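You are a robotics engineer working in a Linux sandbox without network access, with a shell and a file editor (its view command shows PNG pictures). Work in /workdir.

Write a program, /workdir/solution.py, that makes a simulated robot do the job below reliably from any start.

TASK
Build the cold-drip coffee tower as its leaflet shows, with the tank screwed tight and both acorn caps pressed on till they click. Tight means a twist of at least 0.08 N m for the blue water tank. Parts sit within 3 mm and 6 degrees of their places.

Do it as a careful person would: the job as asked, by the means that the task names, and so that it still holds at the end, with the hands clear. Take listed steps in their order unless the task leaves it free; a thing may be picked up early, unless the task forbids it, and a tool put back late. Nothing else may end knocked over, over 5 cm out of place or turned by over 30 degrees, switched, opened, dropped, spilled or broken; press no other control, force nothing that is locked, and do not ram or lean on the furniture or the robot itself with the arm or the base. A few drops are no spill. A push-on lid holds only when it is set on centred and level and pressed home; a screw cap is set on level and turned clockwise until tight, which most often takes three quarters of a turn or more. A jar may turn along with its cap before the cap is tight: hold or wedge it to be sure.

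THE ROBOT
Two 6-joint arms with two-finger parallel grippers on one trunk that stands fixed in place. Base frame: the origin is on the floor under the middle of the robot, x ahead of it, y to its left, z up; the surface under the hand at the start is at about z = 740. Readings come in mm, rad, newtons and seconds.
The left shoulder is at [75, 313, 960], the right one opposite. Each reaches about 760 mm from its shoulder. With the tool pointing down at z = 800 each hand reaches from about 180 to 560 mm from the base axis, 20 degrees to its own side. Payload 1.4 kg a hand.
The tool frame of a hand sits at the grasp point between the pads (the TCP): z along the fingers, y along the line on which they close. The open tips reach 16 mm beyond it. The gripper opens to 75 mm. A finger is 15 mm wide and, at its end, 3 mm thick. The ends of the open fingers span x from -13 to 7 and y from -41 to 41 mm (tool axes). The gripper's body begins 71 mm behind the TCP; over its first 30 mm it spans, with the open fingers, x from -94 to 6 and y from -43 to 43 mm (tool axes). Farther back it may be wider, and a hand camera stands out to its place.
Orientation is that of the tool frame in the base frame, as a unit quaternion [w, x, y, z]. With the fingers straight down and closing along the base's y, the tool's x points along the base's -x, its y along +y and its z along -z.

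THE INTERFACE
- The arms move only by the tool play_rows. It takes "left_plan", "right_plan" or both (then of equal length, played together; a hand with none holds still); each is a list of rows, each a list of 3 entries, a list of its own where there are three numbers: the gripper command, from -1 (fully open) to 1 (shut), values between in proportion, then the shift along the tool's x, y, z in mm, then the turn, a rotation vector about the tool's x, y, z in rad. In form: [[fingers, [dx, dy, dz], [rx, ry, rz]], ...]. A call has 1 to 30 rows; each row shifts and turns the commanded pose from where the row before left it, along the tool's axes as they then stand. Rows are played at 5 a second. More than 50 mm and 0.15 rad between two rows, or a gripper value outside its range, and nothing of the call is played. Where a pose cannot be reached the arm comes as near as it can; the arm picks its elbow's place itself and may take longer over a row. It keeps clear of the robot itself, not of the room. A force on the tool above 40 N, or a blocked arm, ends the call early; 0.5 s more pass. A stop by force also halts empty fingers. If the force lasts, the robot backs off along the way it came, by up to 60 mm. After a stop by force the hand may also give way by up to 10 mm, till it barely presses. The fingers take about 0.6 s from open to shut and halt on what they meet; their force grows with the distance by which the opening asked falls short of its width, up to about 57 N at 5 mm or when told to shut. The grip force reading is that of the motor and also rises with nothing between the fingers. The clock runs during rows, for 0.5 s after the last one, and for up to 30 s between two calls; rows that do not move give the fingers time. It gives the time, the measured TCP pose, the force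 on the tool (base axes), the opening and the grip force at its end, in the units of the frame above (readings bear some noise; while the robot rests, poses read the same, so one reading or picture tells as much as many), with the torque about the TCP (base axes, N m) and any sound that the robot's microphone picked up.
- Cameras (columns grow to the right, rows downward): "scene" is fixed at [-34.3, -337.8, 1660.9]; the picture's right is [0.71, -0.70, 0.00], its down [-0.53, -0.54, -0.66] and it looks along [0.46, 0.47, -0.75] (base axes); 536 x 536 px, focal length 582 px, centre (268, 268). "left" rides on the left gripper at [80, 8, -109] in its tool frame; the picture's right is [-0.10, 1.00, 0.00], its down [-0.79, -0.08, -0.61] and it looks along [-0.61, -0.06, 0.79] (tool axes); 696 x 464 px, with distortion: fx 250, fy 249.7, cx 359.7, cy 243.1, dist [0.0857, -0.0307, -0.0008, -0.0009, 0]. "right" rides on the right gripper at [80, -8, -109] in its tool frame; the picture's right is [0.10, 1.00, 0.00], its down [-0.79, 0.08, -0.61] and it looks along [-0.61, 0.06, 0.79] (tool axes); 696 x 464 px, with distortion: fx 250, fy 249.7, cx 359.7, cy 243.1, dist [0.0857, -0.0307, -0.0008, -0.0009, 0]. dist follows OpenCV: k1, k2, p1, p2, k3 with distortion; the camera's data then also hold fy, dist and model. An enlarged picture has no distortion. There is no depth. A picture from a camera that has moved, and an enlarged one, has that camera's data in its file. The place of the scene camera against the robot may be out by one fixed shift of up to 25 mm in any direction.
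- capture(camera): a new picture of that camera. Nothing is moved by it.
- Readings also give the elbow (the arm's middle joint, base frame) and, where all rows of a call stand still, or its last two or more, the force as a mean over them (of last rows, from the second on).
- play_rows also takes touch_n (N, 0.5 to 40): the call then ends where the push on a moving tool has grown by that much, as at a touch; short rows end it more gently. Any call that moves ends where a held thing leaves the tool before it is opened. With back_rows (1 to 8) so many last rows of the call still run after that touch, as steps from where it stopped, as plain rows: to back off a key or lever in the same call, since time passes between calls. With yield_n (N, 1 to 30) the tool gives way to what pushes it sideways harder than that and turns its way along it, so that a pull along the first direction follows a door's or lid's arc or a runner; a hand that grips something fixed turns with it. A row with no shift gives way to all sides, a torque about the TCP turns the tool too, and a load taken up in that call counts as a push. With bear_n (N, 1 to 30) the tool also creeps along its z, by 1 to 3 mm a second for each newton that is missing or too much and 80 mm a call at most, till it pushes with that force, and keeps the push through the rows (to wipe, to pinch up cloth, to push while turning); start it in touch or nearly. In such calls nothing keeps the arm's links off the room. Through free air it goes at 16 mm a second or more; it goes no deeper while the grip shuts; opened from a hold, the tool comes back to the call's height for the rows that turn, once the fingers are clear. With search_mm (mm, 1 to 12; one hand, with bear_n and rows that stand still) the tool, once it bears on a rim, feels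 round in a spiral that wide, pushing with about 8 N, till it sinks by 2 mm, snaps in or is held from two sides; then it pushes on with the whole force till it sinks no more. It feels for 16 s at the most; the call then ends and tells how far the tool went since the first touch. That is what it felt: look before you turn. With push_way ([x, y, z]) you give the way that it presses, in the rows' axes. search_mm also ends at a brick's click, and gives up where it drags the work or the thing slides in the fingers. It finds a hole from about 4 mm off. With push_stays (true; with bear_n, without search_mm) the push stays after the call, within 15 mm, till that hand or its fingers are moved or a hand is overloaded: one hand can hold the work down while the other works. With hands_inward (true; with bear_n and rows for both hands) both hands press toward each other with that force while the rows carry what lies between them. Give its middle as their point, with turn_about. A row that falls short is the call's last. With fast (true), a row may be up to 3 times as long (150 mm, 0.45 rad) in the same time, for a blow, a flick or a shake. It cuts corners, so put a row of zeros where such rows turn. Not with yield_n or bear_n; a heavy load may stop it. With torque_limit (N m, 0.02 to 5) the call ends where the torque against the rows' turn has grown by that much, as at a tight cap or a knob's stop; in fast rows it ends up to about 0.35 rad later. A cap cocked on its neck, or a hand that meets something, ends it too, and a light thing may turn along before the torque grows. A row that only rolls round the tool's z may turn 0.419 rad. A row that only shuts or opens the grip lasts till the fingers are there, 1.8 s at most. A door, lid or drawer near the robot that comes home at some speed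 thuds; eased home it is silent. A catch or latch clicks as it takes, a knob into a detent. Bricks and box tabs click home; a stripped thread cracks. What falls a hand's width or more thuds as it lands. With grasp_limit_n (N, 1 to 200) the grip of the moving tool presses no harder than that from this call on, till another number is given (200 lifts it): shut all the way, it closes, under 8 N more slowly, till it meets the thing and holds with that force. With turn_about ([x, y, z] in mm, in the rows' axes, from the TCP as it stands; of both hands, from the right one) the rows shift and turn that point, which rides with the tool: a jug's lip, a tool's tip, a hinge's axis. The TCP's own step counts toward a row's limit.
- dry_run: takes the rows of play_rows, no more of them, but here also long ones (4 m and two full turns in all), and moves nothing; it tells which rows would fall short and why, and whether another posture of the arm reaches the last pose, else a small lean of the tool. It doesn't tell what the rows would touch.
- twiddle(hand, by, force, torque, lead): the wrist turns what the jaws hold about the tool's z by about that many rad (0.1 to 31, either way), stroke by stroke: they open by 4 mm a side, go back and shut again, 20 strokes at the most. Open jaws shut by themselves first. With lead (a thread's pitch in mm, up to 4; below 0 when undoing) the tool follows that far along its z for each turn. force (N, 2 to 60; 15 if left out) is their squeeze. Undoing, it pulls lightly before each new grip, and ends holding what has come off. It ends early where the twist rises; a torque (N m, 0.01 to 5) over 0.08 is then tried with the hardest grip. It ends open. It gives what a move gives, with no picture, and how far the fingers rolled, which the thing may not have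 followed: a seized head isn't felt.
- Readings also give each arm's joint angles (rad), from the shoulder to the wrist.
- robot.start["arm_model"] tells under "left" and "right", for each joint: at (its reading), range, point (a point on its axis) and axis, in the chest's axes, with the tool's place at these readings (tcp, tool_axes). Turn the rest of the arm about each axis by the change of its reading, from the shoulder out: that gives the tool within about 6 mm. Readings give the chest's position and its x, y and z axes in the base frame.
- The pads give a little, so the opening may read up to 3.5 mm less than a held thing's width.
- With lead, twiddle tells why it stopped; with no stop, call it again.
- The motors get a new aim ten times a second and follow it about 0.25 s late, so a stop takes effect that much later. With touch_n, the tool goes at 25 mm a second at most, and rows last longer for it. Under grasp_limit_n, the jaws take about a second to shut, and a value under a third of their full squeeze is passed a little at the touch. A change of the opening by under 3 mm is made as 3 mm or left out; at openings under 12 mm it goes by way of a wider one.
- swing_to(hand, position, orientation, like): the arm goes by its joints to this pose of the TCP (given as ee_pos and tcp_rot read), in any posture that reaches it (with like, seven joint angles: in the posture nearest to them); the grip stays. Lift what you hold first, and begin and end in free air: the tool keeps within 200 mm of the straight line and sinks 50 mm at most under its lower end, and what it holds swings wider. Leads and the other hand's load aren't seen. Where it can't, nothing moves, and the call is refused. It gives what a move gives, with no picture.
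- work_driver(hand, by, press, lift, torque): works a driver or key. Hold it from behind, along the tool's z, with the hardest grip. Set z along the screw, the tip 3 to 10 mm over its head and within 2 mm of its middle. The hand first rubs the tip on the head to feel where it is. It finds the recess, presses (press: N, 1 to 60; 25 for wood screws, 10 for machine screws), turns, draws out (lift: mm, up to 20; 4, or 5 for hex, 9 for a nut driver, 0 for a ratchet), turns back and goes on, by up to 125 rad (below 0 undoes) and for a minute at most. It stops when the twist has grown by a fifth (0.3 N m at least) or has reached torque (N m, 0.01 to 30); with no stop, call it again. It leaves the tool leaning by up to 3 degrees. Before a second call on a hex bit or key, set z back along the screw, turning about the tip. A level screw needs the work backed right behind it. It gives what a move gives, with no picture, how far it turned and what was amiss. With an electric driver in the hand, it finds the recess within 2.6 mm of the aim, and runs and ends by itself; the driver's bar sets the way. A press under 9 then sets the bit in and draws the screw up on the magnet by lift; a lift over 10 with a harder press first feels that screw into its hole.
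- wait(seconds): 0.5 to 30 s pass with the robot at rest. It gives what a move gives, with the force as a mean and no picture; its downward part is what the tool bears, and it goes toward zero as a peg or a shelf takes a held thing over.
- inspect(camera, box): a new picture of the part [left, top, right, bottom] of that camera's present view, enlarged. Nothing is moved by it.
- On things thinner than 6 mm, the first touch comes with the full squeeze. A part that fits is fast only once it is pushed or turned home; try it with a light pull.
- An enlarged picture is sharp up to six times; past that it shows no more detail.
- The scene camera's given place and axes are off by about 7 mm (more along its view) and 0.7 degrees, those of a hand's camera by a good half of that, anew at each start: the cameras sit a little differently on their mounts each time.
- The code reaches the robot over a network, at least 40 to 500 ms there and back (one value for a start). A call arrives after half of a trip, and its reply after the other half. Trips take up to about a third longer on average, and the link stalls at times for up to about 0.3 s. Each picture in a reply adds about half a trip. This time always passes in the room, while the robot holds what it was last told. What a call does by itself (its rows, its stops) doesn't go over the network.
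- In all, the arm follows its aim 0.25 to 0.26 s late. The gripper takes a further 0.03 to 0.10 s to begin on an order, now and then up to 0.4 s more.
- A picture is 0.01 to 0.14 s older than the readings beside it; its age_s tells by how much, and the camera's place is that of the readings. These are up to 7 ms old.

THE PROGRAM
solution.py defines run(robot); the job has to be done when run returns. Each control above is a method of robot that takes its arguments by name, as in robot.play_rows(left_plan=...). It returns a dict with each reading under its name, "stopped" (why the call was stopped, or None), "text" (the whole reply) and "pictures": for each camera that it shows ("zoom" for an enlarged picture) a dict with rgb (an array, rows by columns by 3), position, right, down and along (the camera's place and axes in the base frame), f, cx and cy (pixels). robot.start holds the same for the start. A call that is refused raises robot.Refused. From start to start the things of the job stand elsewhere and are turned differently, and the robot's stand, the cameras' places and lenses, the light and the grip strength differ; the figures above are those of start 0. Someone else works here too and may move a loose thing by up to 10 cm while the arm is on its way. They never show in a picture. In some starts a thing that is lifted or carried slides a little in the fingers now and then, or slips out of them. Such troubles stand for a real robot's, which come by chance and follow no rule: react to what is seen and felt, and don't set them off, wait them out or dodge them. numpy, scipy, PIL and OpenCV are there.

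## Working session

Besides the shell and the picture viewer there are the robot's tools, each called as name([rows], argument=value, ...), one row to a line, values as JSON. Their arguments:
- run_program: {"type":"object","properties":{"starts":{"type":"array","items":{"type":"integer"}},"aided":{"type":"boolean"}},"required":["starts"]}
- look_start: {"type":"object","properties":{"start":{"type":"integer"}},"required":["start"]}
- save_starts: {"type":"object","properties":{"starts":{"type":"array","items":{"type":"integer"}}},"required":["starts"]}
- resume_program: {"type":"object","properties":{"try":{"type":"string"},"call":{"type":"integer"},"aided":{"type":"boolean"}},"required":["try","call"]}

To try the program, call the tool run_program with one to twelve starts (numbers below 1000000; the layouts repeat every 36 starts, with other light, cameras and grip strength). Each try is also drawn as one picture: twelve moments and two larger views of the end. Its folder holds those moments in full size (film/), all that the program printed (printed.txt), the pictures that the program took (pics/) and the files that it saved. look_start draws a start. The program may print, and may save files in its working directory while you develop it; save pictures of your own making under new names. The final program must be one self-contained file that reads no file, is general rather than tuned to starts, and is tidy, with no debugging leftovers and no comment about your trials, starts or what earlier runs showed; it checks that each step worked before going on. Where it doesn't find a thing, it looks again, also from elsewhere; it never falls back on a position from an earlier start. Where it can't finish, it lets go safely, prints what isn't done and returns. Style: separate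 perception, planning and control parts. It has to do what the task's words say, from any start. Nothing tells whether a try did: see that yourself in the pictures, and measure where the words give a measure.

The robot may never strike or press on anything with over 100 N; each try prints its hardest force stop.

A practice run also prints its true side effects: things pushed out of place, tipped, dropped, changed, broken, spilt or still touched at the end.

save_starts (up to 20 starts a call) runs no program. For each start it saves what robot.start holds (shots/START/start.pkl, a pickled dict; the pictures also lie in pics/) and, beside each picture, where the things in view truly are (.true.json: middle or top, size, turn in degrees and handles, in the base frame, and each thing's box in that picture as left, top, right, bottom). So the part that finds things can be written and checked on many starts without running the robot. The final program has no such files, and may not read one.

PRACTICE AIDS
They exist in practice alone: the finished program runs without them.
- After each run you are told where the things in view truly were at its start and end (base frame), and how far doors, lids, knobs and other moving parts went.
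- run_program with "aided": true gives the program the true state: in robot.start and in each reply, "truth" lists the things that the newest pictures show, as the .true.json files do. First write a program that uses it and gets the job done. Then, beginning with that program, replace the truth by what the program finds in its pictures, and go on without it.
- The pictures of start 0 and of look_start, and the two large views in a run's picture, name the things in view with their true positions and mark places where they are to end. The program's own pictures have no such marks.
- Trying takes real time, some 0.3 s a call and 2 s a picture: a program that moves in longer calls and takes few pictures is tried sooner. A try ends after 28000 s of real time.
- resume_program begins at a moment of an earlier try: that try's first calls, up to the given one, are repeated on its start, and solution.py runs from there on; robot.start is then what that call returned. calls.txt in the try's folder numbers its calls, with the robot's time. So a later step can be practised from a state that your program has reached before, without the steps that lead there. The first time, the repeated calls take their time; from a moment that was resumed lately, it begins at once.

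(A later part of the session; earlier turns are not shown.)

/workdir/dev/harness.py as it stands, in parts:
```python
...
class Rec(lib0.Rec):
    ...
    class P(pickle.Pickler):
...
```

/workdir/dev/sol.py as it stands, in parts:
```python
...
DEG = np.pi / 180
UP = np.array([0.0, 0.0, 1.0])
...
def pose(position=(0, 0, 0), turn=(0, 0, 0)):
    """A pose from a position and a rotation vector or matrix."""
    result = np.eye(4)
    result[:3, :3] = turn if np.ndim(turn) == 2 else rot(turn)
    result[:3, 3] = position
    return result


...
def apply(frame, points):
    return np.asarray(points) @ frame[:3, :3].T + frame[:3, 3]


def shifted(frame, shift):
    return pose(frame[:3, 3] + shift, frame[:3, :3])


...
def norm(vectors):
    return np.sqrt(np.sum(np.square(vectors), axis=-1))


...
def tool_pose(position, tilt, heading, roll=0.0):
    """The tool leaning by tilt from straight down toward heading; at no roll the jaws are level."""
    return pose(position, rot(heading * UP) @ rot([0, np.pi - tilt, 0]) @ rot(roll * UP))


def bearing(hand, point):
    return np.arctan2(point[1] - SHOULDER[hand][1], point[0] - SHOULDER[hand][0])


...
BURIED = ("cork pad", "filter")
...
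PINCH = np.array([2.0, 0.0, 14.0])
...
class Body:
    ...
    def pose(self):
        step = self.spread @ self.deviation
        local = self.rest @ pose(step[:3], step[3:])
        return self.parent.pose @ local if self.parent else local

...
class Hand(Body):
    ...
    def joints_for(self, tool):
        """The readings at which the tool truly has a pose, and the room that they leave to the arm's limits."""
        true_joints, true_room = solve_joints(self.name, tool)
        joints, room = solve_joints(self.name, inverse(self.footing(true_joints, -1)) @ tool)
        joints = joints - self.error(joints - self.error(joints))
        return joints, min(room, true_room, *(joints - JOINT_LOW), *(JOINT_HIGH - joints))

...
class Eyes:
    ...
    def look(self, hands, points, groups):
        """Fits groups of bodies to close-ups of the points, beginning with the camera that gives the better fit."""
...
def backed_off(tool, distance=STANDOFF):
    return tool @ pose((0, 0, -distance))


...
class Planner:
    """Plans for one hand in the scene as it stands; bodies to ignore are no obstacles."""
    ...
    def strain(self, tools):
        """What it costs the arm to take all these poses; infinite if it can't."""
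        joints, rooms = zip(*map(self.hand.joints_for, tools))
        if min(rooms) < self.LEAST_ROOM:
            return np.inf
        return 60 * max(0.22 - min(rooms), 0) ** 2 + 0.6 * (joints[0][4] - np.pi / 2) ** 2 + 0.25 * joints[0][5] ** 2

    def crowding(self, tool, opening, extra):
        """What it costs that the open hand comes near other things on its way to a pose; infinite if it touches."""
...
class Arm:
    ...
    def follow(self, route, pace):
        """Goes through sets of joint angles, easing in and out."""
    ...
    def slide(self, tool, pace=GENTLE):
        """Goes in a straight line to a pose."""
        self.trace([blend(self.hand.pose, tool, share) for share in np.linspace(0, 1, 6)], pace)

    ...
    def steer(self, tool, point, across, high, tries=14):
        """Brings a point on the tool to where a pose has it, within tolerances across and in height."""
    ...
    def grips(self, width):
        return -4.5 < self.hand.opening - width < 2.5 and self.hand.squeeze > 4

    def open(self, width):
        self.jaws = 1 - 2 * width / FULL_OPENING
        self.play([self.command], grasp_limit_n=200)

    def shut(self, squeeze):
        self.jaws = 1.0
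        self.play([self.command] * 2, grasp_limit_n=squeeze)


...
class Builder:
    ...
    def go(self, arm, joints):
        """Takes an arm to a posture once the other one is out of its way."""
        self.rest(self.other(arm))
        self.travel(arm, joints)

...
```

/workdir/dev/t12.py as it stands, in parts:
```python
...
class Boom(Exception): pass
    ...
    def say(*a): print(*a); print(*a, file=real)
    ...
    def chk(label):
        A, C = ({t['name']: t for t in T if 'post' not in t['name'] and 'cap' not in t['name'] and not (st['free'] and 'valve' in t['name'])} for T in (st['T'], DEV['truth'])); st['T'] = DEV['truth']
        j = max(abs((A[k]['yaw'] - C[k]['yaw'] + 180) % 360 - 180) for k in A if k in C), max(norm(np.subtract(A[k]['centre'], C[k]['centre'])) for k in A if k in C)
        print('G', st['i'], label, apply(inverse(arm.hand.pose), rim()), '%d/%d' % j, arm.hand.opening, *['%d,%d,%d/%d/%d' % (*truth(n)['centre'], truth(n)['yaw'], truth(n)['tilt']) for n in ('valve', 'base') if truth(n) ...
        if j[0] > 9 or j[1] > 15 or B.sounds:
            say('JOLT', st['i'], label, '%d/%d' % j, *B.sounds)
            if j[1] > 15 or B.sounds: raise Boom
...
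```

```bash
cd /workdir/dev/toy && cat > mc3.py <<'E'
from mc import *
np.set_printoptions(precision=2,suppress=True,linewidth=200)
def sat(a,b,Rm,p):
    "true separation (neg = depth), index of axis"
    n=len(p); I=np.tile(np.eye(3),(n,1,1)); C=Rm.transpose(0,2,1)
    ax=np.concatenate([I,C,np.cross(I[:,:,None],C[:,None]).reshape(n,9,3)],1); ax/=np.linalg.norm(ax,axis=2,keepdims=True)+1e-30
    s=np.abs(np.einsum('nki,ni->nk',ax,p))-np.abs(ax)@a-np.abs(ax@Rm)@b
    return s.max(1),s.argmax(1)
def model(a,b,margin):
    m=mujoco.MjModel.from_xml_string(f'<mujoco><default><geom margin="{margin}"/></default><worldbody><body><freejoint/><geom type="box" size="%g %g %g"/></body><body><freejoint/><geom type="box" size="%g %g %g"/></body></worldbody></mujoco>'%(*a,*b)); return m,mujoco.MjData(m)
def scan(a,b,Q,p0,u,gap,margin,swap=False):
    a=np.array(a)/1000;b=np.array(b)/1000; Rm=Q.as_matrix(); n=len(u); lo=np.zeros(n); hi=lo+.2
    for _ in range(30):
        mid=(lo+hi)/2; s=sat(a,b,Rm,p0+u*mid[:,None])[0]<gap; lo=np.where(s,mid,lo); hi=np.where(s,hi,mid)
    p=p0+u*lo[:,None]; s,k=sat(a,b,Rm,p); m,d=model(b,a,margin) if swap else model(a,b,margin); q=np.c_[p,np.roll(Q.as_quat(),1,1)]; out=np.ones(n); N=np.zeros((n,3))
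    for i in range(n):
        d.qpos[7*(not swap):][:7]=q[i]; mujoco.mj_kinematics(m,d); mujoco.mj_collision(m,d)
        if d.ncon: j=d.contact.dist.argmin(); out[i]=d.contact.dist[j]; N[i]=d.contact.frame[j,:3]
    return p,s,k,out,N
if __name__=='__main__':
  g=np.random.default_rng(0); n=40000
  for near in (0,1):
   for margin in (0,5e-4):
    for swap in (0,1):
      Q=R.from_rotvec(g.normal(size=(n,3))*np.exp(g.uniform(np.log(1e-3),np.log(.3),(n,1))))*R.from_rotvec(g.uniform(-3,3,(n,1))*[0,1,0]) if near else R.random(n,random_state=g)
      u=g.normal(size=(n,3))*([1,.3,2] if near else 1); u/=np.linalg.norm(u,axis=1,keepdims=True); gap=g.uniform(-1e-3,1e-3,n)
      p,s,k,out,N=scan((5,1.4,25),(7,1.5,14),Q,0,u,gap,margin,swap); bad=out<s-1.5e-3
      print('near',near,'margin',margin,'swap',swap,'bad',bad.sum(),'sep',(s[bad]>0).sum(),'missed',((out==1)&(s<-1e-5)).sum(),'axes',np.bincount(k[bad],minlength=15))
      for i in np.nonzero(bad)[0][:3]: print('   ',1000*p[i],'s %.3f'%(1000*s[i]),k[i],'d %.1f'%(1000*out[i]),N[i],np.degrees(Q[i].as_euler('ZXY')))
E
timeout 550 python3 mc3.py 2>&1 | head -80
```

```text
near 0 margin 0 swap 0 bad 0 sep 0 missed 0 axes [0 0 0 0 0 0 0 0 0 0 0 0 0 0 0]
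near 0 margin 0 swap 1 bad 1 sep 0 missed 0 axes [0 0 0 0 0 0 0 0 0 0 0 0 1 0 0]
    [-14.13  -1.23  -0.82] s -0.803 12 d -5.0 [1.   0.02 0.  ] [ -67.09  -32.92 -143.81]
near 0 margin 0.0005 swap 0 bad 124 sep 124 missed 0 axes [ 0  0  0  0  0  0 11  5 12  8  0 10 24 24 30]
    [ -9.95   0.68 -31.34] s 0.906 8 d -15.3 [-0.    0.54 -0.84] [-30.01 -44.86 -45.22]
    [ 11.03 -16.63 -22.95] s 0.654 12 d -23.2 [ 0.74 -0.67  0.  ] [146.16  74.45  81.89]
    [ -9.49  11.07 -35.65] s 0.505 12 d -3.4 [-0.38  0.92 -0.  ] [-175.47  -36.33  -28.88]
near 0 margin 0.0005 swap 1 bad 148 sep 144 missed 0 axes [ 0  0  0  0  0  0  4  5 15  5  1 10 42 40 26]
    [  5.88  13.75 -31.68] s 0.533 12 d -3.4 [-0.18 -0.98 -0.  ] [ -52.92   30.19 -118.5 ]
    [-13.64  13.37  13.55] s 0.777 13 d -5.8 [ 0.63 -0.78 -0.  ] [128.92   7.01 143.42]
    [ 2.77 17.08 -6.02] s 0.626 14 d -22.1 [-0.79 -0.61  0.  ] [-16.6   74.15  53.05]
near 1 margin 0 swap 0 bad 1 sep 0 missed 0 axes [0 0 0 0 0 0 0 1 0 0 0 0 0 0 0]
    [ -6.55  -1.82 -40.02] s -0.537 7 d -3.5 [-0. -0. -1.] [  -0.17   -0.17 -147.14]
near 1 margin 0 swap 1 bad 12 sep 0 missed 0 axes [ 0  0  0  0  0  0  0  0  0  1  0  1  0 10  0]
    [-16.74  -1.05  -4.29] s -0.879 13 d -4.3 [1. 0. 0.] [  0.14  -0.02 -27.18]
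    [-19.69  -2.63   7.85] s -0.256 13 d -14.9 [ 1.    0.06 -0.  ] [ 3.65  1.12 46.78]
    [18.99  1.81  9.99] s -0.222 13 d -3.4 [-1. -0. -0.] [  0.1    0.02 141.31]
near 1 margin 0.0005 swap 0 bad 219 sep 217 missed 0 axes [  0   0   0   0   0   0   8   2  14  47   3 113  12   2  18]
    [-14.57   2.57 -27.47] s 0.915 11 d -8.9 [-0.63  0.   -0.78] [ -0.19  -0.24 128.72]
    [-13.33  -2.58 -37.41] s 0.903 9 d -9.2 [-0.58 -0.   -0.81] [  15.77   12.91 -145.84]
    [-18.27   1.42  19.46] s 0.405 11 d -3.8 [-0.81  0.    0.59] [   6.71   -0.82 -143.91]
near 1 margin 0.0005 swap 1 bad 264 sep 245 missed 0 axes [  0   0   0   0   0   0   3  48   7   5   6  15  18 148  14]
    [-16.21  -2.99 -12.68] s 0.979 13 d -27.4 [1.   0.03 0.  ] [ 1.79  2.8  14.46]
    [-2.49  2.44 33.25] s 0.373 11 d -3.1 [ 0.21  0.   -0.98] [ 6.14  7.71 77.58]
    [-20.64   2.96 -25.99] s 0.156 13 d -53.8 [ 1. -0.  0.] [ -0.12   0.07 108.35]
```

```bash
cd /workdir && for r in 025 026 027 028 029 030 031 032 033 034 035 037 038 039 040 041 042 054 055 056 057 058 059 060 061; do d=$(ls -d runs/${r}_*|head -1); echo "== $d $(ls $d | tr '\n' ' ' | cut -c1-80)"; cat $d/printed.txt | tail -2 | cut -c1-200; done 2>&1 | head -90; ls dev/t*.py
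```

```text
== runs/025_start17 calls.txt film.png printed.txt solution.py 
o67 t1284.7 546.3 210.0 1019.6 w 66.5 g 0.0   squar:552,209,951/-73/0 drip :552,209,948/-75/0 tank :506,-183,752/-53/0
o75 t1285.9 547.3 209.8 1019.0 w 75.0 g 0.1   squar:552,209,951/-73/0 drip :552,209,948/-75/0 tank :506,-183,752/-53/0
== runs/026_start17 calls.txt film.png printed.txt solution.py 
l200 t1280.3 545.9 209.8 1019.5 w 54.7 g 50.5   squar:550,209,951/-75/0 drip :550,209,948/-77/1 tank :506,-183,752/-53/0
o75 t1282.1 544.0 207.1 1019.5 w 74.7 g 0.1 pop, thud, thud, thud, thud  squar:628,323,835/-5/122 drip :603,323,821/-20/127 tank :506,-183,752/-53/0
== runs/027_start17 calls.txt film.png printed.txt solution.py 
0 -2,0,-2:147/283thud, thud, thud, thud
== runs/028_start17 calls.txt film.png printed.txt solution.py 
2 -2,0,-2:2/2 -2,0,0:140/339thud, thud
== runs/029_start17 calls.txt film.png printed.txt solution.py 
0,0:0/0 0,0:0/0 -1,0:0/1 0,0:0/1 0,0:0/0 0,0:0/0 -1,0:0/1 0,0:0/1 0,0:0/0 0,0:0/0 -1,0:0/1 0,0:1/1 0,0:0/0 0,0:0/0 -1,0:1/1 0,0:0/1 0,0:0/0 0,0:0/0 -1,0:0/1 0,0:0/1 0,0:0/0 0,0:0/0 -1,0:0/1 0,0:0/1 0,
== runs/030_start17 calls.txt film.png printed.txt solution.py 
o60 t1344.0 548.5 207.6 1026.3 w 59.7 g 0.1 pop, thud  squar:570,199,953/-80/8
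[-8.7, 1.2, 0.0] [0.06, -0.06, -0.05]
== runs/031_start17 calls.txt film.png printed.txt solution.py 
g75 t1335.4 548.5 207.9 1023.2 w 75.0 g 0.1 thud  squar:586,214,965/-34/38 drip :587,214,964/-36/43
[3.3, 1.0, 3.6] [0.02, 0.09, 0.0]
== runs/032_start17 calls.txt film.png printed.txt solution.py 
g75 t1302.8 550.5 209.4 1021.0 w 74.7 g 0.1   squar:540,208,955/-67/12 drip :540,208,953/-68/10
[0.5, 0.3, 2.9] [0.01, 0.07, -0.02]
== runs/033_start17 calls.txt film.png printed.txt solution.py 
g75 t1314.6 545.9 209.7 1020.6 w 74.5 g 0.1 thud  squar:650,223,975/-153/26 drip :650,223,976/-151/27
[3.5, 0.3, 3.6] [0.0, 0.04, -0.04]
== runs/034_start17 calls.txt film.png printed.txt solution.py 
g66 t1312.8 544.2 207.8 1016.0 w 65.9 g 0.1   squar:314,247,809/177/155 drip :315,246,811/176/156
[-1.0, 1.4, -0.1] [0.0, -0.05, -0.04]
== runs/035_start17 calls.txt film.png log.pkl out.txt printed.txt solution.py 
== runs/037_start17 L calls.txt film.png log.pkl out.txt printed.txt solution.py 
== runs/038_start17 calls.txt film.png log.pkl out.txt printed.txt solution.py 
== runs/039_start17 calls.txt film.png printed.txt solution.py 
g75 t1326.5 549.7 211.8 1021.9 w 75.0 g 0.0 pop, thud  squar:552,211,952/-76/3 drip :552,211,950/-75/7
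[0.0, 0.0, 2.5] [-0.04, 0.09, 0.02]
== runs/040_start17 calls.txt film.png printed.txt solution.py 
None None  two-:537,271,813/-59/5 two-:574,149,813/-95/4 squa:573,214,951/-74/10 drip:572,213,948/-74/10
|2,0,0 |0,0,0 |1,0,0 |-3,-1,0 |2,-1,0 |-2,-2,0 |3,0,0 |0,-2,0 |1,-1,0 |0,-1,0 |2,-3,0 g53:1/8 |-4,-3,1
== runs/041_start17 calls.txt film.png printed.txt solution.py 
 |2,2,0  |-3,-2,0  |2,2,0  |-3,-3,0  |2,2,0  |-3,-3,0  |2,2,0  |-3,-3,0  |2,1,0  |-2,-2,0  |3,2,0  |-2,-2,0  |3,2,0  |-3,-3,0  |3,1,0  |-2,-2,0  |2,1,0  |-2,-2,0  |3,2,0  |-2,-2,0  |3,2,0  |-2,-2,0  |
 |-2,-3,0  |3,1,0  |-2,-2,0  |4,2,0  |-2,-2,0  |3,1,0  |-1,-2,0  |4,1,0  |-2,-2,0  |3,1,0  |-2,-3,0  |3,1,0  |-2,-2,0  |3,1,0  |-2,-2,0  |4,1,0  |-2,-2,0  |3,1,0  |-2,-3,0  |4,1,0  |-2,-2,0  |4,1,0  |
== runs/042_start17 L calls.txt film.png log.pkl out.txt printed.txt solution.py 
== runs/054_start52 L calls.txt film film.png log.pkl out.txt pics printed.txt solution.py 
{'tilt': 39, 'below': 20, 'pinch': (2, 14), 'seed': 1}
EXC -1 the left arm stopped: stopped in row 1 (left hand): the force on the tool passed its limit at 74 N (
== runs/055_start54 L calls.txt film film.png log.pkl out.txt pics printed.txt solution.py 
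room 0.23 crowd 0.0
EXC 0 the left arm stopped: stopped in row 1 (left hand): the force on the tool passed its limit at 88 N (
== runs/056_start54 L calls.txt film film.png log.pkl out.txt pics printed.txt solution.py 
room 0.22 crowd 0.0
EXC 0 the left arm stopped: stopped in row 1 (left hand): the force on the tool passed its limit at 90 N (
== runs/057_start54 L calls.txt film film.png log.pkl out.txt pics printed.txt solution.py 
EXC (11, (39, 20, 2, 14, 0, -3))  the force on the tool passed its limit at 40 N (t (array([-11.2,  -0.9,  -1.7]), np.float64(39.167839498739994), np.float64(-3.106668546990287))
== runs/058_start54 L calls.txt film film.png log.pkl out.txt pics printed.txt solution.py 
JOLT (10, (39, 20, -4, 10, -5, 0)) open 42/126 rim [-14.7   1.6  -6.7] tilt 39 lean -0.3
== runs/059_start54 L calls.txt film film.png log.pkl out.txt pics printed.txt solution.py 
EXC (0, (65, 28, 0, 8, 0, 0))  (array([-27. ,  -0.6,  -4. ]), np.float64(65.01659411620211), np.float64(-0.2973622303617498))
== runs/060_start54 L calls.txt film film.png log.pkl out.txt pics printed.txt solution.py 
JOLT (4, (65, 28, 0, 8, 0, 0)) open 149/227 rim [-24.4   0.9  -5.1] tilt 65 lean 0.6
== runs/061_start54 L calls.txt film film.png log.pkl out.txt pics printed.txt solution.py 
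JOLT -1 take 22/5 pop
dev/t1.py
dev/t10.py
dev/t11.py
dev/t12.py
dev/t2.py
dev/t3.py
dev/t4.py
dev/t4_tail.py
dev/t5.py
dev/t5_tail.py
dev/t6.py
dev/t6_tail.py
dev/t7.py
dev/t7_tail.py
dev/t8.py
dev/t8_tail.py
dev/t9.py
dev/t9_tail.py
dev/tablez.py
dev/tanks.py
dev/thr.py
dev/throws.py
dev/trim.py
dev/trim2.py
dev/truecam.py
dev/trueposes.py
dev/truth.py
dev/twist.py
```

```bash
cd /workdir && python3 dev/throws.py 023 2>&1 | cut -c1-190 | head -40; cat dev/lib0.py | head -70
```

```text
023_start0 952 open w 56>75 head 12 hand [0. 0. 0.] shelf [ 3.  0. -2.] base [0. 0. 0.] 
023_start11 1009 open w 55>75 head -9 hand [-0. -0.  0.] shelf [ 2.  1. -2.] base [0. 0. 0.] 
023_start13 902 open w 56>74 head -54 hand [ 1.  1. -1.] shelf [-167.   35. -146.] base [0. 0. 0.] 
023_start14 935 open w 55>69 head 34 hand [-0.  1.  0.] shelf [-22.  30. -28.] base [0. 0. 0.] 
023_start17 809 open w 55>75 head -33 hand [-1.  1.  1.] shelf [  -5. -166. -144.] base [0. 0. 0.] 
023_start18 1039 open w 55>75 head -1 hand [-0.  0. -2.] shelf [-3.  0. -3.] base [0. 0. 0.] 
023_start3 984 open w 55>75 head 13 hand [-1. -0. -2.] shelf [ 1. -5. -2.] base [0. 0. 0.] 
023_start4 1039 follow w 55>55 head -6 hand [-2.  0. -1.] shelf [ 3. -2. -1.] base [0. 0. 0.] 
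023_start6 1038 open w 55>75 head 6 hand [-0. -0. -0.] shelf [-2. -1. -3.] base [0. 0. 0.] 
023_start7 871 open w 56>74 head -66 hand [-1.  0. -0.] shelf [-6.  5.  5.] base [0. 0. 0.] 
035_start17 7 shut w 75>0 head 37 hand [-0. -0.  2.] shelf [0. 0. 0.] base [0. 0. 0.] 
037_start17 15 shut w 75>0 head 37 hand [0. 1. 4.] shelf [23. -8. -1.] base [0. 0. 0.] 
038_start17 6 open w 56>75 head -53 hand [-1.  1. -1.] shelf [-15.   9.  30.] base [0. 0. 0.] 
051_start1 958 open w 54>75 head 30 hand [-0.  0. -0.] shelf [-9.  2. -1.] base [0. 0. 0.] 
051_start13 863 follow w 56>30 head 33 hand [ -4.   4. -12.] shelf [ 149.  -24. -206.] base [-4. -2.  0.] stopped in row 4 (left
051_start2 1003 open w 56>75 head -26 hand [-0. -1. -1.] shelf [-2.  1. -1.] base [0. 0. 0.] 
051_start4 1123 open w 55>75 head -59 hand [-0. -1. -3.] shelf [-2.  1. -1.] base [0. 0. 0.] 
051_start7 958 open w 55>75 head -8 hand [ 0. -0.  0.] shelf [ 1. -1. -1.] base [0. 0. 0.] 
053_start39 1113 open w 55>75 head 17 hand [-1. -0.  0.] shelf [-1.  0. -1.] base [0. 0. 0.] 
053_start42 785 nudge w 56>56 head -13 hand [ 0.  1. -4.] shelf [-4. -1.  0.] base [0. 0. 0.] 
053_start46 864 nudge w 55>55 head -5 hand [4. 0. 3.] shelf [-1.  2.  0.] base [0. 0. 0.] stopped in row 1 (left
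053_start51 1033 open w 55>75 head -4 hand [-0. -0.  0.] shelf [-3.  2. -1.] base [0. 0. 0.] 
053_start52 877 open w 55>75 head -62 hand [ 1. -1.  0.] shelf [-3.  1.  1.] base [0. 0. 0.] 
053_start54 971 open w 55>75 head -60 hand [2. 0. 0.] shelf [-18.  -6.   0.] base [0. 0. 0.] 
053_start55 1218 open w 55>75 head 5 hand [-2. -0. -1.] shelf [-4. -1. -2.] base [0. 0. 0.] 
054_start52 3 open w 55>75 head -62 hand [-4. 22. 18.] shelf [ 569. -465. -186.] base [-11.  17.   0.] stopped in row 1 (left
055_start54 8 shut w 75>62 head -20 hand [-19.   6.  -6.] shelf [1577. -564.  139.] base [-2.  0.  0.] stopped in row 1 (left
056_start54 8 shut w 75>69 head -20 hand [ 3. 13.  3.] shelf [-102.    4. -156.] base [-1. -7.  0.] stopped in row 1 (left
057_start54 46 shut w 75>48 head -21 hand [15. -3. 22.] shelf [-29.   4.   0.] base [0. 0. 0.] stopped in row 1 (left
058_start54 64 open w 55>75 head -25 hand [1. 0. 0.] shelf [ 74.  13. -27.] base [0. 0. 0.] 
060_start54 29 open w 55>75 head -30 hand [ 1. -0.  2.] shelf [76. 18. -8.] base [-2. -1.  0.] 
061_start54 8 shut w 75>55 head -20 hand [0. 1. 0.] shelf [-5.  1.  0.] base [0. 0. 0.] 
062_start54 22 follow w 0>3 head -21 hand [ 12. -19.   7.] shelf [20. -5.  0.] base [0. 0. 0.] stopped in row 10 (lef
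import numpy as np, pickle, time
from scipy.spatial.transform import Rotation as Rot
np.set_printoptions(precision=3,suppress=True,linewidth=200)
SIDE={'left':1,'right':-1}
def rv(v): return Rot.from_rotvec(v).as_matrix()
def vr(R): return Rot.from_matrix(R).as_rotvec()
def pose(R,t):
    T=np.eye(4);T[:3,:3]=R;T[:3,3]=t;return T
def inv(T): return pose(T[:3,:3].T,-T[:3,:3].T@T[:3,3])
R0=np.array([[0,0,1.],[0,1,0],[-1,0,0]])
LO=np.array([-2.583,-1.535,0.035,-1.535,0.035,-2.059]);HI=np.array([3.019,2.059,3.054,1.535,3.106,2.059])
def fk(hand,q):
    s=SIDE[hand]
    a=q[1]+q[2];b=a+q[3]
    r=20+264*np.sin(q[1])+245*np.sin(a)-60*np.cos(a)+74.05*np.sin(b)
    z=264*np.cos(q[1])+245*np.cos(a)+60*np.sin(a)+74.05*np.cos(b)
    Y=rv([0,0,-s*q[0]])
    R=Y@rv([0,b-np.pi/2,0])@rv([0,0,s*(q[4]-np.pi/2)])@rv([-s*q[5],0,0])@R0
    return pose(R,np.array([60,300*s,960])+Y@[r,0,z]+R@[44,0,166.3])
def ik(hand,T):
    s=SIDE[hand];R=T[:3,:3]
    W=T[:3,3]-R@[44,0,166.3]-[60,300*s,960]
    yaw=np.arctan2(W[1],W[0])
    M=rv([0,0,-yaw])@R@R0.T
    p,y,x=Rot.from_matrix(M).as_euler('YZX')
    b=p+np.pi/2
    r=np.hypot(W[0],W[1])-20-74.05*np.sin(b);z=W[2]-74.05*np.cos(b)
    L=np.hypot(245,60);d=np.hypot(r,z)
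    c=(d*d-264**2-L*L)/(2*264*L)
    if abs(c)>1: return None
    e=np.arccos(c)
    q2=np.arctan2(r,z)-np.arctan2(L*np.sin(e),264+L*c)
    q3=e+np.arctan2(60,245)
    q=np.array([-s*yaw,q2,q3,b-q2-q3,np.pi/2+s*y,-s*x])
    if (q<LO).any() or (q>HI).any(): return None
    return q
def tool(p,tilt=0,az=0,roll=0):
    t,a,r=np.radians([tilt,az,roll])
    return pose(rv([0,0,a])@rv([0,-t,0])@np.diag([-1.,1,-1])@rv([0,0,r]),p)
def readpose(r,h):
    q=r[h+'_tcp_rot'];return pose(Rot.from_quat(list(q[1:])+[q[0]]).as_matrix(),r[h+'_ee_pos'])
def readq(r,h): return np.delete(r[h+'_joint angles'],2)
def campose(p): return pose(np.array([p['right'],p['down'],p['along']]).T,p['position'])
class Rec:
    def __init__(s,robot):
        s._r=robot;s.start=robot.start;s.Refused=robot.Refused;s.f=open('log.pkl','wb');s.tag=None
        s._put('start',{},robot.start)
    def _put(s,name,kw,r):
        r=dict(r);r['pictures']={c:{k:v for k,v in p.items() if k!='rgb'} for c,p in r.get('pictures',{}).items()}
        pickle.dump(dict(name=name,kw=kw,r=r,tag=s.tag),s.f);s.f.flush()
    def __getattr__(s,name):
        def f(**kw):
            r=getattr(s._r,name)(**kw);s._put(name,kw,r);return r
        return f
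def load(run):
    import glob
    out=[]
    with open(run+'/log.pkl','rb') as f:
        while True:
            try: out.append(pickle.load(f))
            except EOFError: break
    pics=[p for p in sorted(glob.glob(run+'/pics/*.png'),key=lambda p:int(p.split('/')[-1].split('_')[0])) if not p.split('/')[-1].startswith('000_')]
    i=0
    for e in out[1:]:
        for c,p in e['r']['pictures'].items():
            if i<len(pics): p['file']=pics[i]
            i+=1
    return out
class Arm:
    def __init__(s,robot,h):
```

```bash
cd /workdir && for r in 025 026 030 034; do d=$(ls -d runs/${r}_*|head -1); echo "== $d"; tail -12 $d/printed.txt | cut -c1-130; done; cat runs/034_start17/solution.py | head -40; cat runs/056_start54/out.txt | cut -c1-420 | tail -8
```

```text
== runs/025_start17
start0 t1278.8 546.2 209.6 1019.3 w 55.2 g 15.6   squar:550,209,951/-75/0 drip :550,209,948/-77/1 tank :506,-183,752/-53/0
l5 t1280.1 545.9 209.8 1019.5 w 55.4 g 6.7   squar:550,209,951/-75/0 drip :550,209,948/-77/1 tank :506,-183,752/-53/0
l1 t1282.0 547.1 209.6 1019.1 w 55.5 g 5.5   squar:551,209,951/-74/0 drip :551,209,948/-76/1 tank :506,-183,752/-53/0
o60 t1283.3 546.4 210.0 1019.7 w 60.5 g 0.1   squar:552,209,951/-73/0 drip :552,209,948/-75/0 tank :506,-183,752/-53/0
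o67 t1284.7 546.3 210.0 1019.6 w 66.5 g 0.0   squar:552,209,951/-73/0 drip :552,209,948/-75/0 tank :506,-183,752/-53/0
o75 t1285.9 547.3 209.8 1019.0 w 75.0 g 0.1   squar:552,209,951/-73/0 drip :552,209,948/-75/0 tank :506,-183,752/-53/0
== runs/026_start17
start1 t1278.8 546.2 209.6 1019.3 w 55.2 g 15.6   squar:550,209,951/-75/0 drip :550,209,948/-77/1 tank :506,-183,752/-53/0
l200 t1280.3 545.9 209.8 1019.5 w 54.7 g 50.5   squar:550,209,951/-75/0 drip :550,209,948/-77/1 tank :506,-183,752/-53/0
o75 t1282.1 544.0 207.1 1019.5 w 74.7 g 0.1 pop, thud, thud, thud, thud  squar:628,323,835/-5/122 drip :603,323,821/-20/127 tank :
== runs/030_start17
0 | -2,0,-2 | -1,0,0 | -1,0,0 | -1,0,0 | 1,-2,0 | -2,-1,0 | -1,-2,0 o60:26/107
before t1342.2 547.5 205.9 1024.2 w 55.7 g 5.0   squar:551,208,951/-73/1
o60 t1344.0 548.5 207.6 1026.3 w 59.7 g 0.1 pop, thud  squar:570,199,953/-80/8
[-8.7, 1.2, 0.0] [0.06, -0.06, -0.05]
== runs/034_start17

 |3,0,0 w55.5  |0,0,0 w55.7  |1,0,0 w55.5  |-3,-1,0 w55.9 g66:156/277
before t1311.6 543.7 208.6 1015.0 w 55.9 g 0.9   squar:549,208,951/-73/1 drip :549,208,948/-75/1
g66 t1312.8 544.2 207.8 1016.0 w 65.9 g 0.1   squar:314,247,809/177/155 drip :315,246,811/176/156
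[-1.0, 1.4, -0.1] [0.0, -0.05, -0.04]
import numpy as np
def show(r,label,*names):
    print(label,'t%.1f'%r['time_s'],*r['left_ee_pos'],'w',r['left_width'],'g',r['left_grip_force'],r.get('heard',''),r['stopped'] or '',' '.join('%s:%d,%d,%d/%d/%d'%(t['name'][:5],*t['centre'],t['yaw'],t['tilt']) for t in r['truth'] if any(n in t['name'] for n in names)))
def grip(robot,w,n=1,**k): return robot.play_rows(left_plan=[[1-2*w/75,[0,0,0],[0,0,0]]]*n,**k)
from scipy.spatial.transform import Rotation
def variant():
    k=int(open('/workdir/tmp/counter').read());open('/workdir/tmp/counter','w').write(str(k+1));return k
def move(robot,r,d,n=4,g=1.0,**k):
    R=Rotation.from_quat(np.roll(r['left_tcp_rot'],-1)).as_matrix();return robot.play_rows(left_plan=[[g,(R.T@np.array(d,float)/n).tolist(),[0,0,0]]]*n,**k)
def jolt(a,b):
    A,B=a['truth'],b['truth']
    return max(abs((p['yaw']-q['yaw']+180)%360-180) for p,q in zip(A,B)), max(np.linalg.norm(np.subtract(p['centre'],q['centre'])) for p,q in zip(A,B))
def shelf(r): return next(t for t in r['truth'] if 'square' in t['name'])
class Boom(Exception): pass
class Bed:
    def __init__(s,robot): s.robot=robot; s.r=robot.start; s.out=[]
    def do(s,label,b):
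        a=s.r; j=jolt(a,b); s.r=b
        if j[0]>5 or j[1]>6: s.out.append('%s:%d/%d'%(label,*j))
        if j[1]>14 or b.get('heard') or b['stopped']:
            print(*s.out); show(a,'before','square','valve'); show(b,label,'square','valve'); print(a['left_wrist_force'],a['left_moment']); raise Boom
        return b
    def note(s):
        v=next(t for t in s.r['truth'] if 'valve' in t['name']); s.out.append('|%d,%d,%d'%(v['centre'][0]-552,v['centre'][1]-209,v['centre'][2]-948))
    def grip(s,w,n=1,**k): return s.do('g%d'%w,grip(s.robot,w,n,**k))
    def move(s,d,g=1.0,n=1,**k): return s.do('move',move(s.robot,s.r,d,n,g,**k))
def run(robot):
    b=Bed(robot)
    try: trial(b,variant()); print(*b.out)
    except Boom: pass
def disp(b):
    v=next(t for t in b.r['truth'] if 'valve' in t['name']); return np.array(v['centre'])-(552,209,948)
def trial(b,k):
    rng=np.random.default_rng(k); b.grip(0,2,grasp_limit_n=1); b.grip(66)
    for i in range(40):
        a=rng.uniform(-1.5,1.5)+np.pi*i; d=np.array([7*np.cos(a),7*np.sin(a),rng.uniform(-8,4)]); b.out.append('\n'*(i%8==0))
        for _ in range(4):
            r=b.grip(0,3,grasp_limit_n=(1,3)[k])
            if r['left_width']<57: break
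        b.move(d); b.move(-0.3*d); b.note(); b.out.append('w%.1f'%b.r['left_width']); b.grip(66); b.move(-0.7*d,1-2*66/75)
G -1 first [-11.2  -1.3  -7.6] 41 -0.3 0/1
  look 1 c5 t1260 cpu3.4 tank sup 0.54 moved [-0.5 -0.2 -1.4  0.3  0.  -0.1] tower 0 0 0 0 0 0 0 0 0 0 67 90 49 90 75 off seat [-0.  -0.1  2. ] tilt 0.3 hand 1.2 1.9
room 0.22 crowd 0.0
   steer 1 True [ 0.9  0.5 -0.9] rot [-0.   0.2  0.2]
G 0 steer [-3.7 -0.8  5.8] 39 -0.1 0/0
   TEXT 8 stopped in row 1 (left hand): the force on the tool passed its limit at 90 N (the readings are from after the stop); the commanded pose is now the measured one ['heard: thud', 'stops so far: 1, the hardest at 90 N', 'stopped in row 1 (left hand): the force on the tool passed its limit at 90 N (the readings are from after the stop); the commanded pose is now the measured one']
FAIL Setback('the left arm stopped: stopped in row 1 (left hand): the force on the tool passed its limit at 90 N (the readings are from after the stop); the commanded pose is now the measured one') [('run', 2188), ('shut', 1575), ('play', 1462)]
EXC 0 the left arm stopped: stopped in row 1 (left hand): the force on the tool passed its limit at 90 N (
```

```bash
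cd /workdir && tail -45 runs/049_start17/solution.py | cut -c1-260; head -12 runs/049_start17/out.txt | cut -c1-200; tail -25 runs/044_start11/solution.py | cut -c1-240
```

```text
    R=Rotation.from_quat(np.roll(r['left_tcp_rot'],-1)).as_matrix();return robot.play_rows(left_plan=[[g,(R.T@np.array(d,float)/n).tolist(),[0,0,0]]]*n,**k)
def jolt(a,b):
    A,B=a['truth'],b['truth']
    return max(abs((p['yaw']-q['yaw']+180)%360-180) for p,q in zip(A,B)), max(np.linalg.norm(np.subtract(p['centre'],q['centre'])) for p,q in zip(A,B))
def shelf(r): return next(t for t in r['truth'] if 'square' in t['name'])
class Boom(Exception): pass
class Bed:
    def __init__(s,robot): s.robot=robot; s.r=robot.wait(seconds=0.5); s.out=[]; s.c0=np.array([*s.r['truth'][0]['centre'][:2],948])
    def do(s,label,b):
        a=s.r; j=jolt(a,b); s.r=b
        if j[0]>5 or j[1]>6: s.out.append('%s:%d/%d'%(label,*j))
        if j[1]>14 or b.get('heard') or b['stopped']:
            print(*s.out); show(a,'before','square','valve'); show(b,label,'square','valve'); print(a['left_wrist_force'],a['left_moment']); raise Boom
        return b
    def note(s):
        v=next(t for t in s.r['truth'] if 'valve' in t['name']); s.out.append('|%d,%d,%d'%tuple(np.array(v['centre'])-s.c0))
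    def grip(s,w,n=1,**k): return s.do('g%d'%w,grip(s.robot,w,n,**k))
    def move(s,d,g=1.0,n=1,**k): return s.do('move',move(s.robot,s.r,d,n,g,**k))
def run(robot):
    B = begin(robot)
    try:
        k = variant(); rng = np.random.default_rng(k); rim_in_tool = np.array([(-10.3, 0, -2.7), (-3.5, 0, 6.5)][k % 3 == 2]); print('VARIANT', k, rim_in_tool)
        B.survey(); checkpoint(B, 'survey'); S = B.scene; arm = B.arms['left']
        tank, valve = S.named('tank')[0], S.named('valve')[0]; step = DEV['step'] = ('tank', 0)
        S.tower = {('valve', 0): valve}
        def straighten():
            S.stand(valve, valve.pose)
            if step in S.tower: tank.settle(shifted(S.seat(*step)[0], np.clip(tank.position[2] - S.seat(*step)[0][2, 3], 0, 6) * UP), (0.6, 0.6, 1, 0.5, 0.5, 0), valve)
        Scene.straighten = lambda self: straighten()
        tool = Planner(S, arm.hand, [tank, B.hands['right']]).best_grip(tank, B.station(step))
        B.pick(arm, tank, tool)
        B.carry(arm, tank, B.station(step)); B.watch(arm, tank, *S.seat(*step)); B.insert(arm, tank, step); S.tower[step] = tank; S.straighten()
        middle = shifted(B.tool_for(arm, tank, step, 0), -S.seat(*step)[0][:3, 3]); foot = inverse(middle)[:3, 3]
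        tool = pose(tank.position) @ middle; arm.bear(3, foot, tool)
        for _ in range(2): tool = arm.turn(-10 * DEG, foot, tool)
        arm.ease(); arm.open(FULL_OPENING); B.look_at_tower(arm, tank, step); checkpoint(B, 'on')
        for i in range(45):
            if i % 15 == 1: B.look_at_tower(arm, tank, step)
            rim = tank.position + 60.7 * UP
            tool = tool_pose(rim, 34.7 * DEG, bearing('left', rim) + rng.uniform(-12, 12) * DEG) @ pose(-rim_in_tool)
            arm.steer(tool, PINCH, 1.2, 1.0, tries=5); v = truth('valve'); arm.shut(12); p = arm.hand.pose; w = arm.hand.opening
            arm.nudge(rng.uniform(-2, 2, 3), PINCH, tool); p = arm.hand.pose; v2 = truth('valve'); arm.open(FULL_OPENING); v3 = truth('valve')
            print('CYCLE', i, apply(inverse(p), rim), w, 'hand %.1f' % norm(arm.hand.pose[:3, 3] - p[:3, 3]), v['yaw'], v2['yaw'], v3['yaw'], arm.heard)
            if arm.heard or abs(w - 55.5) > 2 or v3['tilt'] > 5: print('BOOM'); break
    except Exception: fail()
VARIANT 2 [-3.5  0.   6.5]
CHECKPOINT survey call 61 t 78.2 cpu 63 rss 227 20:37
  look 1 c64 t116 cpu0.1 tank sup 0.75 moved [ 0.9 -1.4 -0.1  0.   0.   0. ] hand 0.4
   steer 2 True [ 0.8 -0.1  0.8] rot [-0.2 -0.2 -0.2]
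   shut left 55.1 tilt 30 head -36 hand moved [-0.2 -0.2  0.2 -0.1 -0.1 -0.3]
  look 2 c69 t126 cpu0.1 tank sup 0.62 moved [ 0.2 -0.7  0.2 -0.1 -0.  -0. ] hand 0.0
  look 3 c73 t134 cpu0.9 tank sup 0.54 moved [-0.3  2.   0.2  0.3  0.1  0. ] tower 75 off seat [-7.   0.6 25.7] tilt 1.2 hand 1.1 1.5
   lower 2 True -1.5,0.5,3.5 -1.3,-0.1,1.1 -0.4,0.3,-2.1 rot [-0.1  0.2 -0.4]
  look 4 c78 t141 cpu0.9 tank sup 0.53 moved [ 0.7 -1.   0.2 -0.2 -0.2 -0. ] tower 67 off seat [-0.2 -1.1 15.3] tilt 0.2 hand 1.1 1.5
   lower 1 True -0.2,-1.1,2.3 -0.7,-0.1,0.5 rot [-0.1  0.2  0.1]
  look 5 c81 t144 cpu0.6 tank sup 0.58 moved [-0.1  0.1 -0.   0.   0.  -0. ] tower 61 off seat [-0.8 -0.5 13.7] tilt 0.3 hand 0.6 1.5
   lower 3 True -0.8,-0.5,7.0 -0.9,0.2,3.8 -1.2,-0.0,2.1 -0.5,0.5,-0.8 rot [0.2 0.6 0.1]
    def move(s,d,g=1.0,n=1,**k): return s.do('move',move(s.robot,s.r,d,n,g,**k))
BED = ('023_start11', 125, 779)
def run(robot):
    B = begin_at(robot, *BED); arm = B.arms['left']; step = DEV['step'] = ('tank', 0); tank = B.scene.tower.get(step) or B.scene.held_by(arm.hand)[0]; B.scene.tower[step] = tank
    rng = np.random.default_rng(variant())
    try:
        planner = Planner(B.scene, arm.hand, [tank])
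        first, last = planner.swing(tank, 1), planner.swing(tank, -1); print('swing', first / DEG, last / DEG)
        first = min(first, last + 45 * DEG)
        middle = shifted(B.tool_for(arm, tank, step, 0), -B.scene.seat(*step)[0][:3, 3]); foot = inverse(middle)[:3, 3]
        for stroke in range(14):
            arm.ease(); arm.shut(1); arm.open(FULL_OPENING); t = truth('square')
            if t['tilt'] > 3 or arm.heard: print('boom at open'); return
            b = Bed(robot)
            for i in range(5):
                a=rng.uniform(-1.5,1.5)+np.pi*i; d=np.array([7*np.cos(a),7*np.sin(a),rng.uniform(-6,4)])
                b.grip(0,2,grasp_limit_n=12); b.move(d); b.move(-0.3*d); b.note(); b.grip(75); b.move(-0.7*d,-1.0)
            print('STROKE', stroke, 'h %.1f' % -B.look_at_tower(arm, tank, step)[2], *b.out); where = tank.position
            arm.trace([pose(where, swing * UP) @ middle for swing in np.linspace(last if stroke else 0, first, 20)], Arm.BRISK)
            arm.steer(pose(where, first * UP) @ middle, PINCH, 1.2, 2.0)
            arm.shut(12)
            if arm.heard: print('boom at shut'); return
            tool = pose(where, first * UP) @ middle; arm.bear(3, foot, tool)
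            for _ in range(3): tool = arm.turn((last - first) / 3, foot, tool)
    except Exception: fail()
```

```bash
cd /workdir && cat dev/slides.py | head -40; cat dev/events.py | head -40
```

```text
# in-hand shifts of the held thing between looks, by start
import sys,glob,pickle,numpy as np; sys.path.insert(0,'/workdir/dev')
import sol; from sol import *
class U(pickle.Unpickler):
    def persistent_load(s,k): return SHAPES[k]
for st in sys.argv[2:]:
    prev=None;out=[]
    for f in sorted(glob.glob('/workdir/runs/%s_start%s/L/[0-9]*.pkl'%(sys.argv[1],st))):
        scene,hands,points,groups=U(open(f,'rb')).load(); t=groups[-1][-1]
        if isinstance(t.parent,Hand):
            loc=inverse(t.parent.pose)@t.pose
            if prev is not None:
                n+=1
                if n==2: d=loc@inverse(prev); out.append('%.1f'%norm(apply(d,PINCH)-PINCH))
            else: n=0
            prev=loc
        else: prev=None
    print(st,*out)
# things that moved while no hand was shut on them
import sys,glob; sys.path.insert(0,'/workdir/dev')
import lib0,numpy as np
for run in sorted(glob.glob('/workdir/runs/%s*'%sys.argv[1])):
    L=lib0.load(run);last={};print(run.split('/')[-1])
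    for n,e in enumerate(L):
        r=e['r']
        if 'left_ee_pos' in r: S=r
        T=r.get('truth') or []
        for t in T:
            if 'post' in t['name'] or 'cap' in t['name']: continue
            c=np.array(t['centre']);d=min(np.linalg.norm(c-S[h+'_ee_pos']) for h in ('left','right'))
            if t['name'] in last:
                m,c0,d0=last[t['name']]
                if np.linalg.norm(c-c0)>8 and d>60: print('  ',t['name'],'calls',m,n,c0,c,'tilt',t['tilt'],'hand dist %.0f > %.0f'%(d0,d),'t',S['time_s'],(e['tag'] or {}).get('where',[])[-6:-2])
            last[t['name']]=(n,c,d)
```

```bash
cd /workdir && for r in 057 058 060 061 062; do echo == $r; grep -E '^G' runs/${r}_start54/out.txt | tail -7 | cut -c1-150; done; tail -32 runs/057_start54/solution.py | cut -c1-250
```

```text
== 057
G (9, (39, 20, -4, 10, 12, 0)) steer [-16.4  -0.9  -5.7] 39 0.1 0/0
G (9, (39, 20, -4, 10, 12, 0)) shut [-15.6   0.9  -5.3] 39 -0.1 0/1
G (9, (39, 20, -4, 10, 12, 0)) open [-15.7  -0.   -5.2] 39 -0.1 0/1
G (10, (39, 20, 2, 14, 0, 3)) steer [-12.    0.8  -2.2] 39 3.1 0/0
G (10, (39, 20, 2, 14, 0, 3)) shut [-10.4   0.4  -2.2] 39 3.1 0/0
G (10, (39, 20, 2, 14, 0, 3)) open [-10.4   0.5  -2.2] 39 3.1 0/0
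G (11, (39, 20, 2, 14, 0, -3)) steer [-11.2  -0.9  -1.7] 39 -3.1 0/0
== 058
G (9, (39, 20, -4, 10, -12, 0)) shut [-16.8   0.2  -5.7] 39 0.1 0/1
G (9, (39, 20, -4, 10, -12, 0)) move [-16.9  -0.6  -5.5] 39 -0.3 0/1
G (9, (39, 20, -4, 10, -12, 0)) open [-17.5  -2.   -5. ] 39 -0.3 0/1
G (10, (39, 20, -4, 10, -5, 0)) steer [-16.2  -0.4  -5.7] 39 0.1 0/0
G (10, (39, 20, -4, 10, -5, 0)) shut [-14.9   1.3  -7.1] 39 -0.2 0/1
G (10, (39, 20, -4, 10, -5, 0)) move [-14.7   1.6  -6.7] 39 -0.3 0/1
G (10, (39, 20, -4, 10, -5, 0)) open [-71.6  15.6  40. ] 39 -0.1 42/126
== 060
G (3, (65, 28, 0, 8, 0, 0)) shut [-27.4   0.2  -4.3] 65 -0.0 0/1
G (3, (65, 28, 0, 8, 0, 0)) move [-27.6  -0.9  -4.3] 65 -0.2 0/4
G (3, (65, 28, 0, 8, 0, 0)) open [-29.2  -0.6  -1.1] 65 -0.3 0/3
G (4, (65, 28, 0, 8, 0, 0)) steer [-26.9  -0.7  -4.8] 65 0.1 0/0
G (4, (65, 28, 0, 8, 0, 0)) shut [-24.6   1.1  -5.2] 65 -0.0 1/1
G (4, (65, 28, 0, 8, 0, 0)) move [-24.4   0.9  -5.1] 65 0.6 1/4
G (4, (65, 28, 0, 8, 0, 0)) open [-53.7  21.   64.6] 65 0.7 149/227
== 061
G -1 first [40.  -1.  51.3] 0/1 75.0 562,202,948/-121/0 563,202,753/-118/0
G -1 take [-6.   1.8 -6.6] 22/5 55.0 558,206,949/-118/4 563,202,753/-118/0
== 062
G (0, 1) stir [-13.    8.7  15.3] 0/3 0.0 560,203,948/-121/2 563,202,753/-118/0
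G (0, 2) stir [ -5.5 -19.8  10.9] 0/2 0.0 562,202,948/-121/1 563,202,753/-118/0
G (0, 3) stir [11.3 -7.3 -1.4] 1/3 0.0 565,201,948/-120/2 563,202,753/-118/0
G (1, 0) stir [ 4.8 19.1  2.2] 0/2 0.0 563,201,948/-120/1 563,202,753/-118/0
G (1, 1) stir [-13.1   8.7  16.6] 0/3 0.0 560,203,948/-120/2 563,202,753/-118/0
G (1, 2) stir [ -7.1 -19.1  12.2] 0/2 0.0 562,202,948/-120/2 563,202,753/-118/0
G (1, 3) stir [10.5 -7.7 -1.9] 0/5 0.0 567,200,948/-120/3 563,202,753/-118/0
        return apply(inverse(arm.hand.pose), rim), np.arccos(-arm.hand.pose[2, 2]) / DEG, np.arcsin(arm.hand.pose[2, 1]) / DEG
    def chk(label):
        A, C = state['T'], DEV['truth']; state['T'] = C
        j = max(abs((p['yaw'] - q['yaw'] + 180) % 360 - 180) for p, q in zip(A, C) if 'post' not in p['name']), max(norm(np.subtract(p['centre'], q['centre'])) for p, q in zip(A, C))
        g = geo(); print('G', state['i'], label, g[0], '%.0f %.1f' % g[1:], '%d/%d' % j)
        if j[0] > 6 or j[1] > 12 or B.sounds:
            say('JOLT', state['i'], label, '%d/%d' % j, *B.sounds, 'rim', state['geo'][0], 'tilt %.0f lean %.1f' % state['geo'][1:])
            if j[1] > 12 or B.sounds or truth('square')['tilt'] > 2: raise Boom
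        state['geo'] = g
    state['geo'] = geo()
    try:
        arm.nudge(rng.uniform(-1, 1, 3), PINCH, arm.hand.pose); arm.shut(4); arm.open(75); chk('first'); B.look_at_tower(arm, tank, step)
        off = tank.position - truth('valve')['centre']; head = bearing('left', tank.position) + V.get('head', -10) * DEG
        def target(tilt, below, px, pz, dh, lean):
            v = np.array(truth('valve')['centre']); rim = np.r_[v[:2] + off[:2], tank.position[2] + 60.7]
            return pose(rim - below * UP, (head + dh * DEG) * UP) @ pose(turn=(lean * DEG, 0, 0)) @ tool_pose((0, 0, 0), tilt * DEG, 0) @ pose((-px, 0, -pz))
        h0 = np.arctan2(arm.hand.pose[1, 2], arm.hand.pose[0, 2])
        arm.trace([turned(arm.hand.pose, a * UP, tank.position) for a in np.linspace(0, head - h0, 10)], Arm.BRISK)
        for i, g in enumerate(V['grips']):
            state['i'] = (i, g); tool = target(*g)
            if arm.hand.joints_for(tool)[1] < 0.03 or Planner(S, arm.hand, [tank]).crowding(tool, 75, []) > 3: say('skip', g); continue
            arm.steer(tool, PINCH, 1.0, 2.0, tries=4); chk('steer')
            arm.shut(V.get('squeeze', 15)); chk('shut')
            if not arm.grips(56.1): say('NO GRIP', i); break
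            if V.get('harsh'):
                a = rng.uniform(0, 7); d = np.array([5 * np.cos(a), 5 * np.sin(a), rng.uniform(-6, 1)]) * V['harsh']
                goal = shifted(turned(tool, -rng.uniform(0, V.get('turn', 0)) * DEG * UP, tank.position), d)
                arm.play([arm.command + arm.hand.joints_for(goal)[0] - arm.hand.joints_for(tool)[0]]); chk('move')
            arm.open(75); chk('open')
        else: say('NONE in', i + 1)
    except Boom: pass
    except Exception as e: fail(); say('EXC', state['i'], str(e)[-130:-80], state['geo'])
```

```bash
cd /workdir && cat >> dev/acts.py <<'E'
def pluck(n, reach=4):
    arm.slide(backed_off(arm.hand.pose)); best = []
    for end in (1, -1):
        post = S.tower[('socket post', end)]; P = Planner(S, arm.hand, [B.hands['right']])
        for tilt in (55, 65, 75, 85):
            for dh in range(-60, 61, 15):
                T = tool_pose(post.position + 62 * UP, tilt * DEG, bearing('left', post.position) + dh * DEG) @ pose(-PINCH); c = P.strain([T, backed_off(T)])
                if c < 5: best.append((c + P.crowding(T, 34, []), tilt, dh, end, T))
    c, tilt, dh, end, tool = min(best, key=lambda o: o[0]); say('pluck', '%.1f' % c, tilt, dh, end)
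    arm.jaws = 1 - 2 * 34 / 75; B.go(arm, arm.hand.joints_for(backed_off(tool))[0])
    post = S.tower[('socket post', end)]; B.eyes.look([arm.hand], apply(post.pose, post.shape.skin), [[p for p in S.tower.values() if p.name not in BURIED]])
    tool = tool_pose(post.position + 62 * UP, tilt * DEG, bearing('left', post.position) + dh * DEG) @ pose(-PINCH)
    for i in range(n):
        st['i'] = i; arm.steer(tool, PINCH, 1.0, 2.0, tries=1); chk('steer'); arm.shut(15); chk('shut')
        if not arm.grips(18): say('NO GRIP', i); raise Boom
        a = rng.uniform(0, 7); goal = shifted(tool, (reach * np.cos(a), reach * np.sin(a), 0))
        arm.follow([arm.command + arm.hand.joints_for(goal)[0] - arm.hand.joints_for(tool)[0]], 36); chk('move'); arm.open(34); chk('open')
    say('NONE in plucks', n)
E
echo "pluck(50)" > dev/variants.txt
```

```text
(no output)
```

resume_program(try="053_start54", call=970, aided=true)

```text
start 54: the program ran to its end; ended at 1282 s after 14 calls; force stops 0; side effects: none; picture: runs/065_start54/film.png
truly, at the start (base frame, mm): tower base middle [563.0, 202.0, 753.0], turned -118.0 degrees; cork pad middle [372.0, 606.0, 756.0], turned -123.0 degrees; small carafe middle [345.0, 517.0, 770.0], turned -95.0 degrees; carafe funnel middle [365.0, 393.0, 750.0], turned -83.0 degrees; two-pin post middle [621.0, 12.0, 809.0], turned -86.0 degrees; two-pin post middle [625.0, -48.0, 809.0], turned -86.0 degrees; round-hole shelf middle [493.0, 477.0, 757.0], turned -77.0 degrees; brass collar middle [412.0, 312.0, 747.0], turned -100.0 degrees; amber brew cup middle [370.0, 220.0, 770.0], turned -97.0 degrees; stemmed filter middle [414.0, 136.0, 765.0], turned -88.0 degrees; drip dish middle [383.0, 56.0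, 747.0], turned -94.0 degrees; socket post middle [629.0, -108.0, 798.0], turned -86.0 degrees; socket post middle [633.0, -168.0, 798.0], turned -86.0 degrees; square-hole shelf middle [584.0, 498.0, 757.0], turned -77.0 degrees; drip valve middle [507.0, -16.0, 772.0], turned -106.0 degrees; tank lid middle [460.0, -222.0, 752.0], turned -89.0 degrees
truly, at the end (base frame, mm): tower base middle [563.0, 202.0, 753.0], turned -118.0 degrees; cork pad middle [563.0, 202.0, 754.0], turned -166.0 degrees; small carafe middle [564.0, 203.0, 789.0], turned -144.0 degrees; carafe funnel middle [394.0, 264.0, 750.0], turned 10.0 degrees; two-pin post middle [534.0, 145.0, 813.0], turned -83.0 degrees; round-hole shelf middle [565.0, 202.0, 855.0], turned -118.0 degrees; brass collar middle [565.0, 202.0, 861.0], turned -114.0 degrees; amber brew cup middle [566.0, 201.0, 874.0], turned -91.0 degrees; stemmed filter middle [567.0, 201.0, 873.0], turned -76.0 degrees; drip dish middle [567.0, 200.0, 906.0], turned -74.0 degrees; socket post middle [505.0, 229.0, 784.0], turned 59.0 degrees; socket post middle [443.0, 286.0, 879.0], turned 42.0 degrees; square-hole shelf middle [462.0, 286.0, 808.0], turned 137.0 degrees; drip valve middle [460.0, 289.0, 806.0], turned 139.0 degrees; tank lid middle [460.0, -222.0, 752.0], turned -89.0 degrees; acorn cap middle [488.0, 267.0, 750.0], turned 91.0 degrees
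pluck 2.6 85 30 -1
JOLT 0 steer 109/193
```

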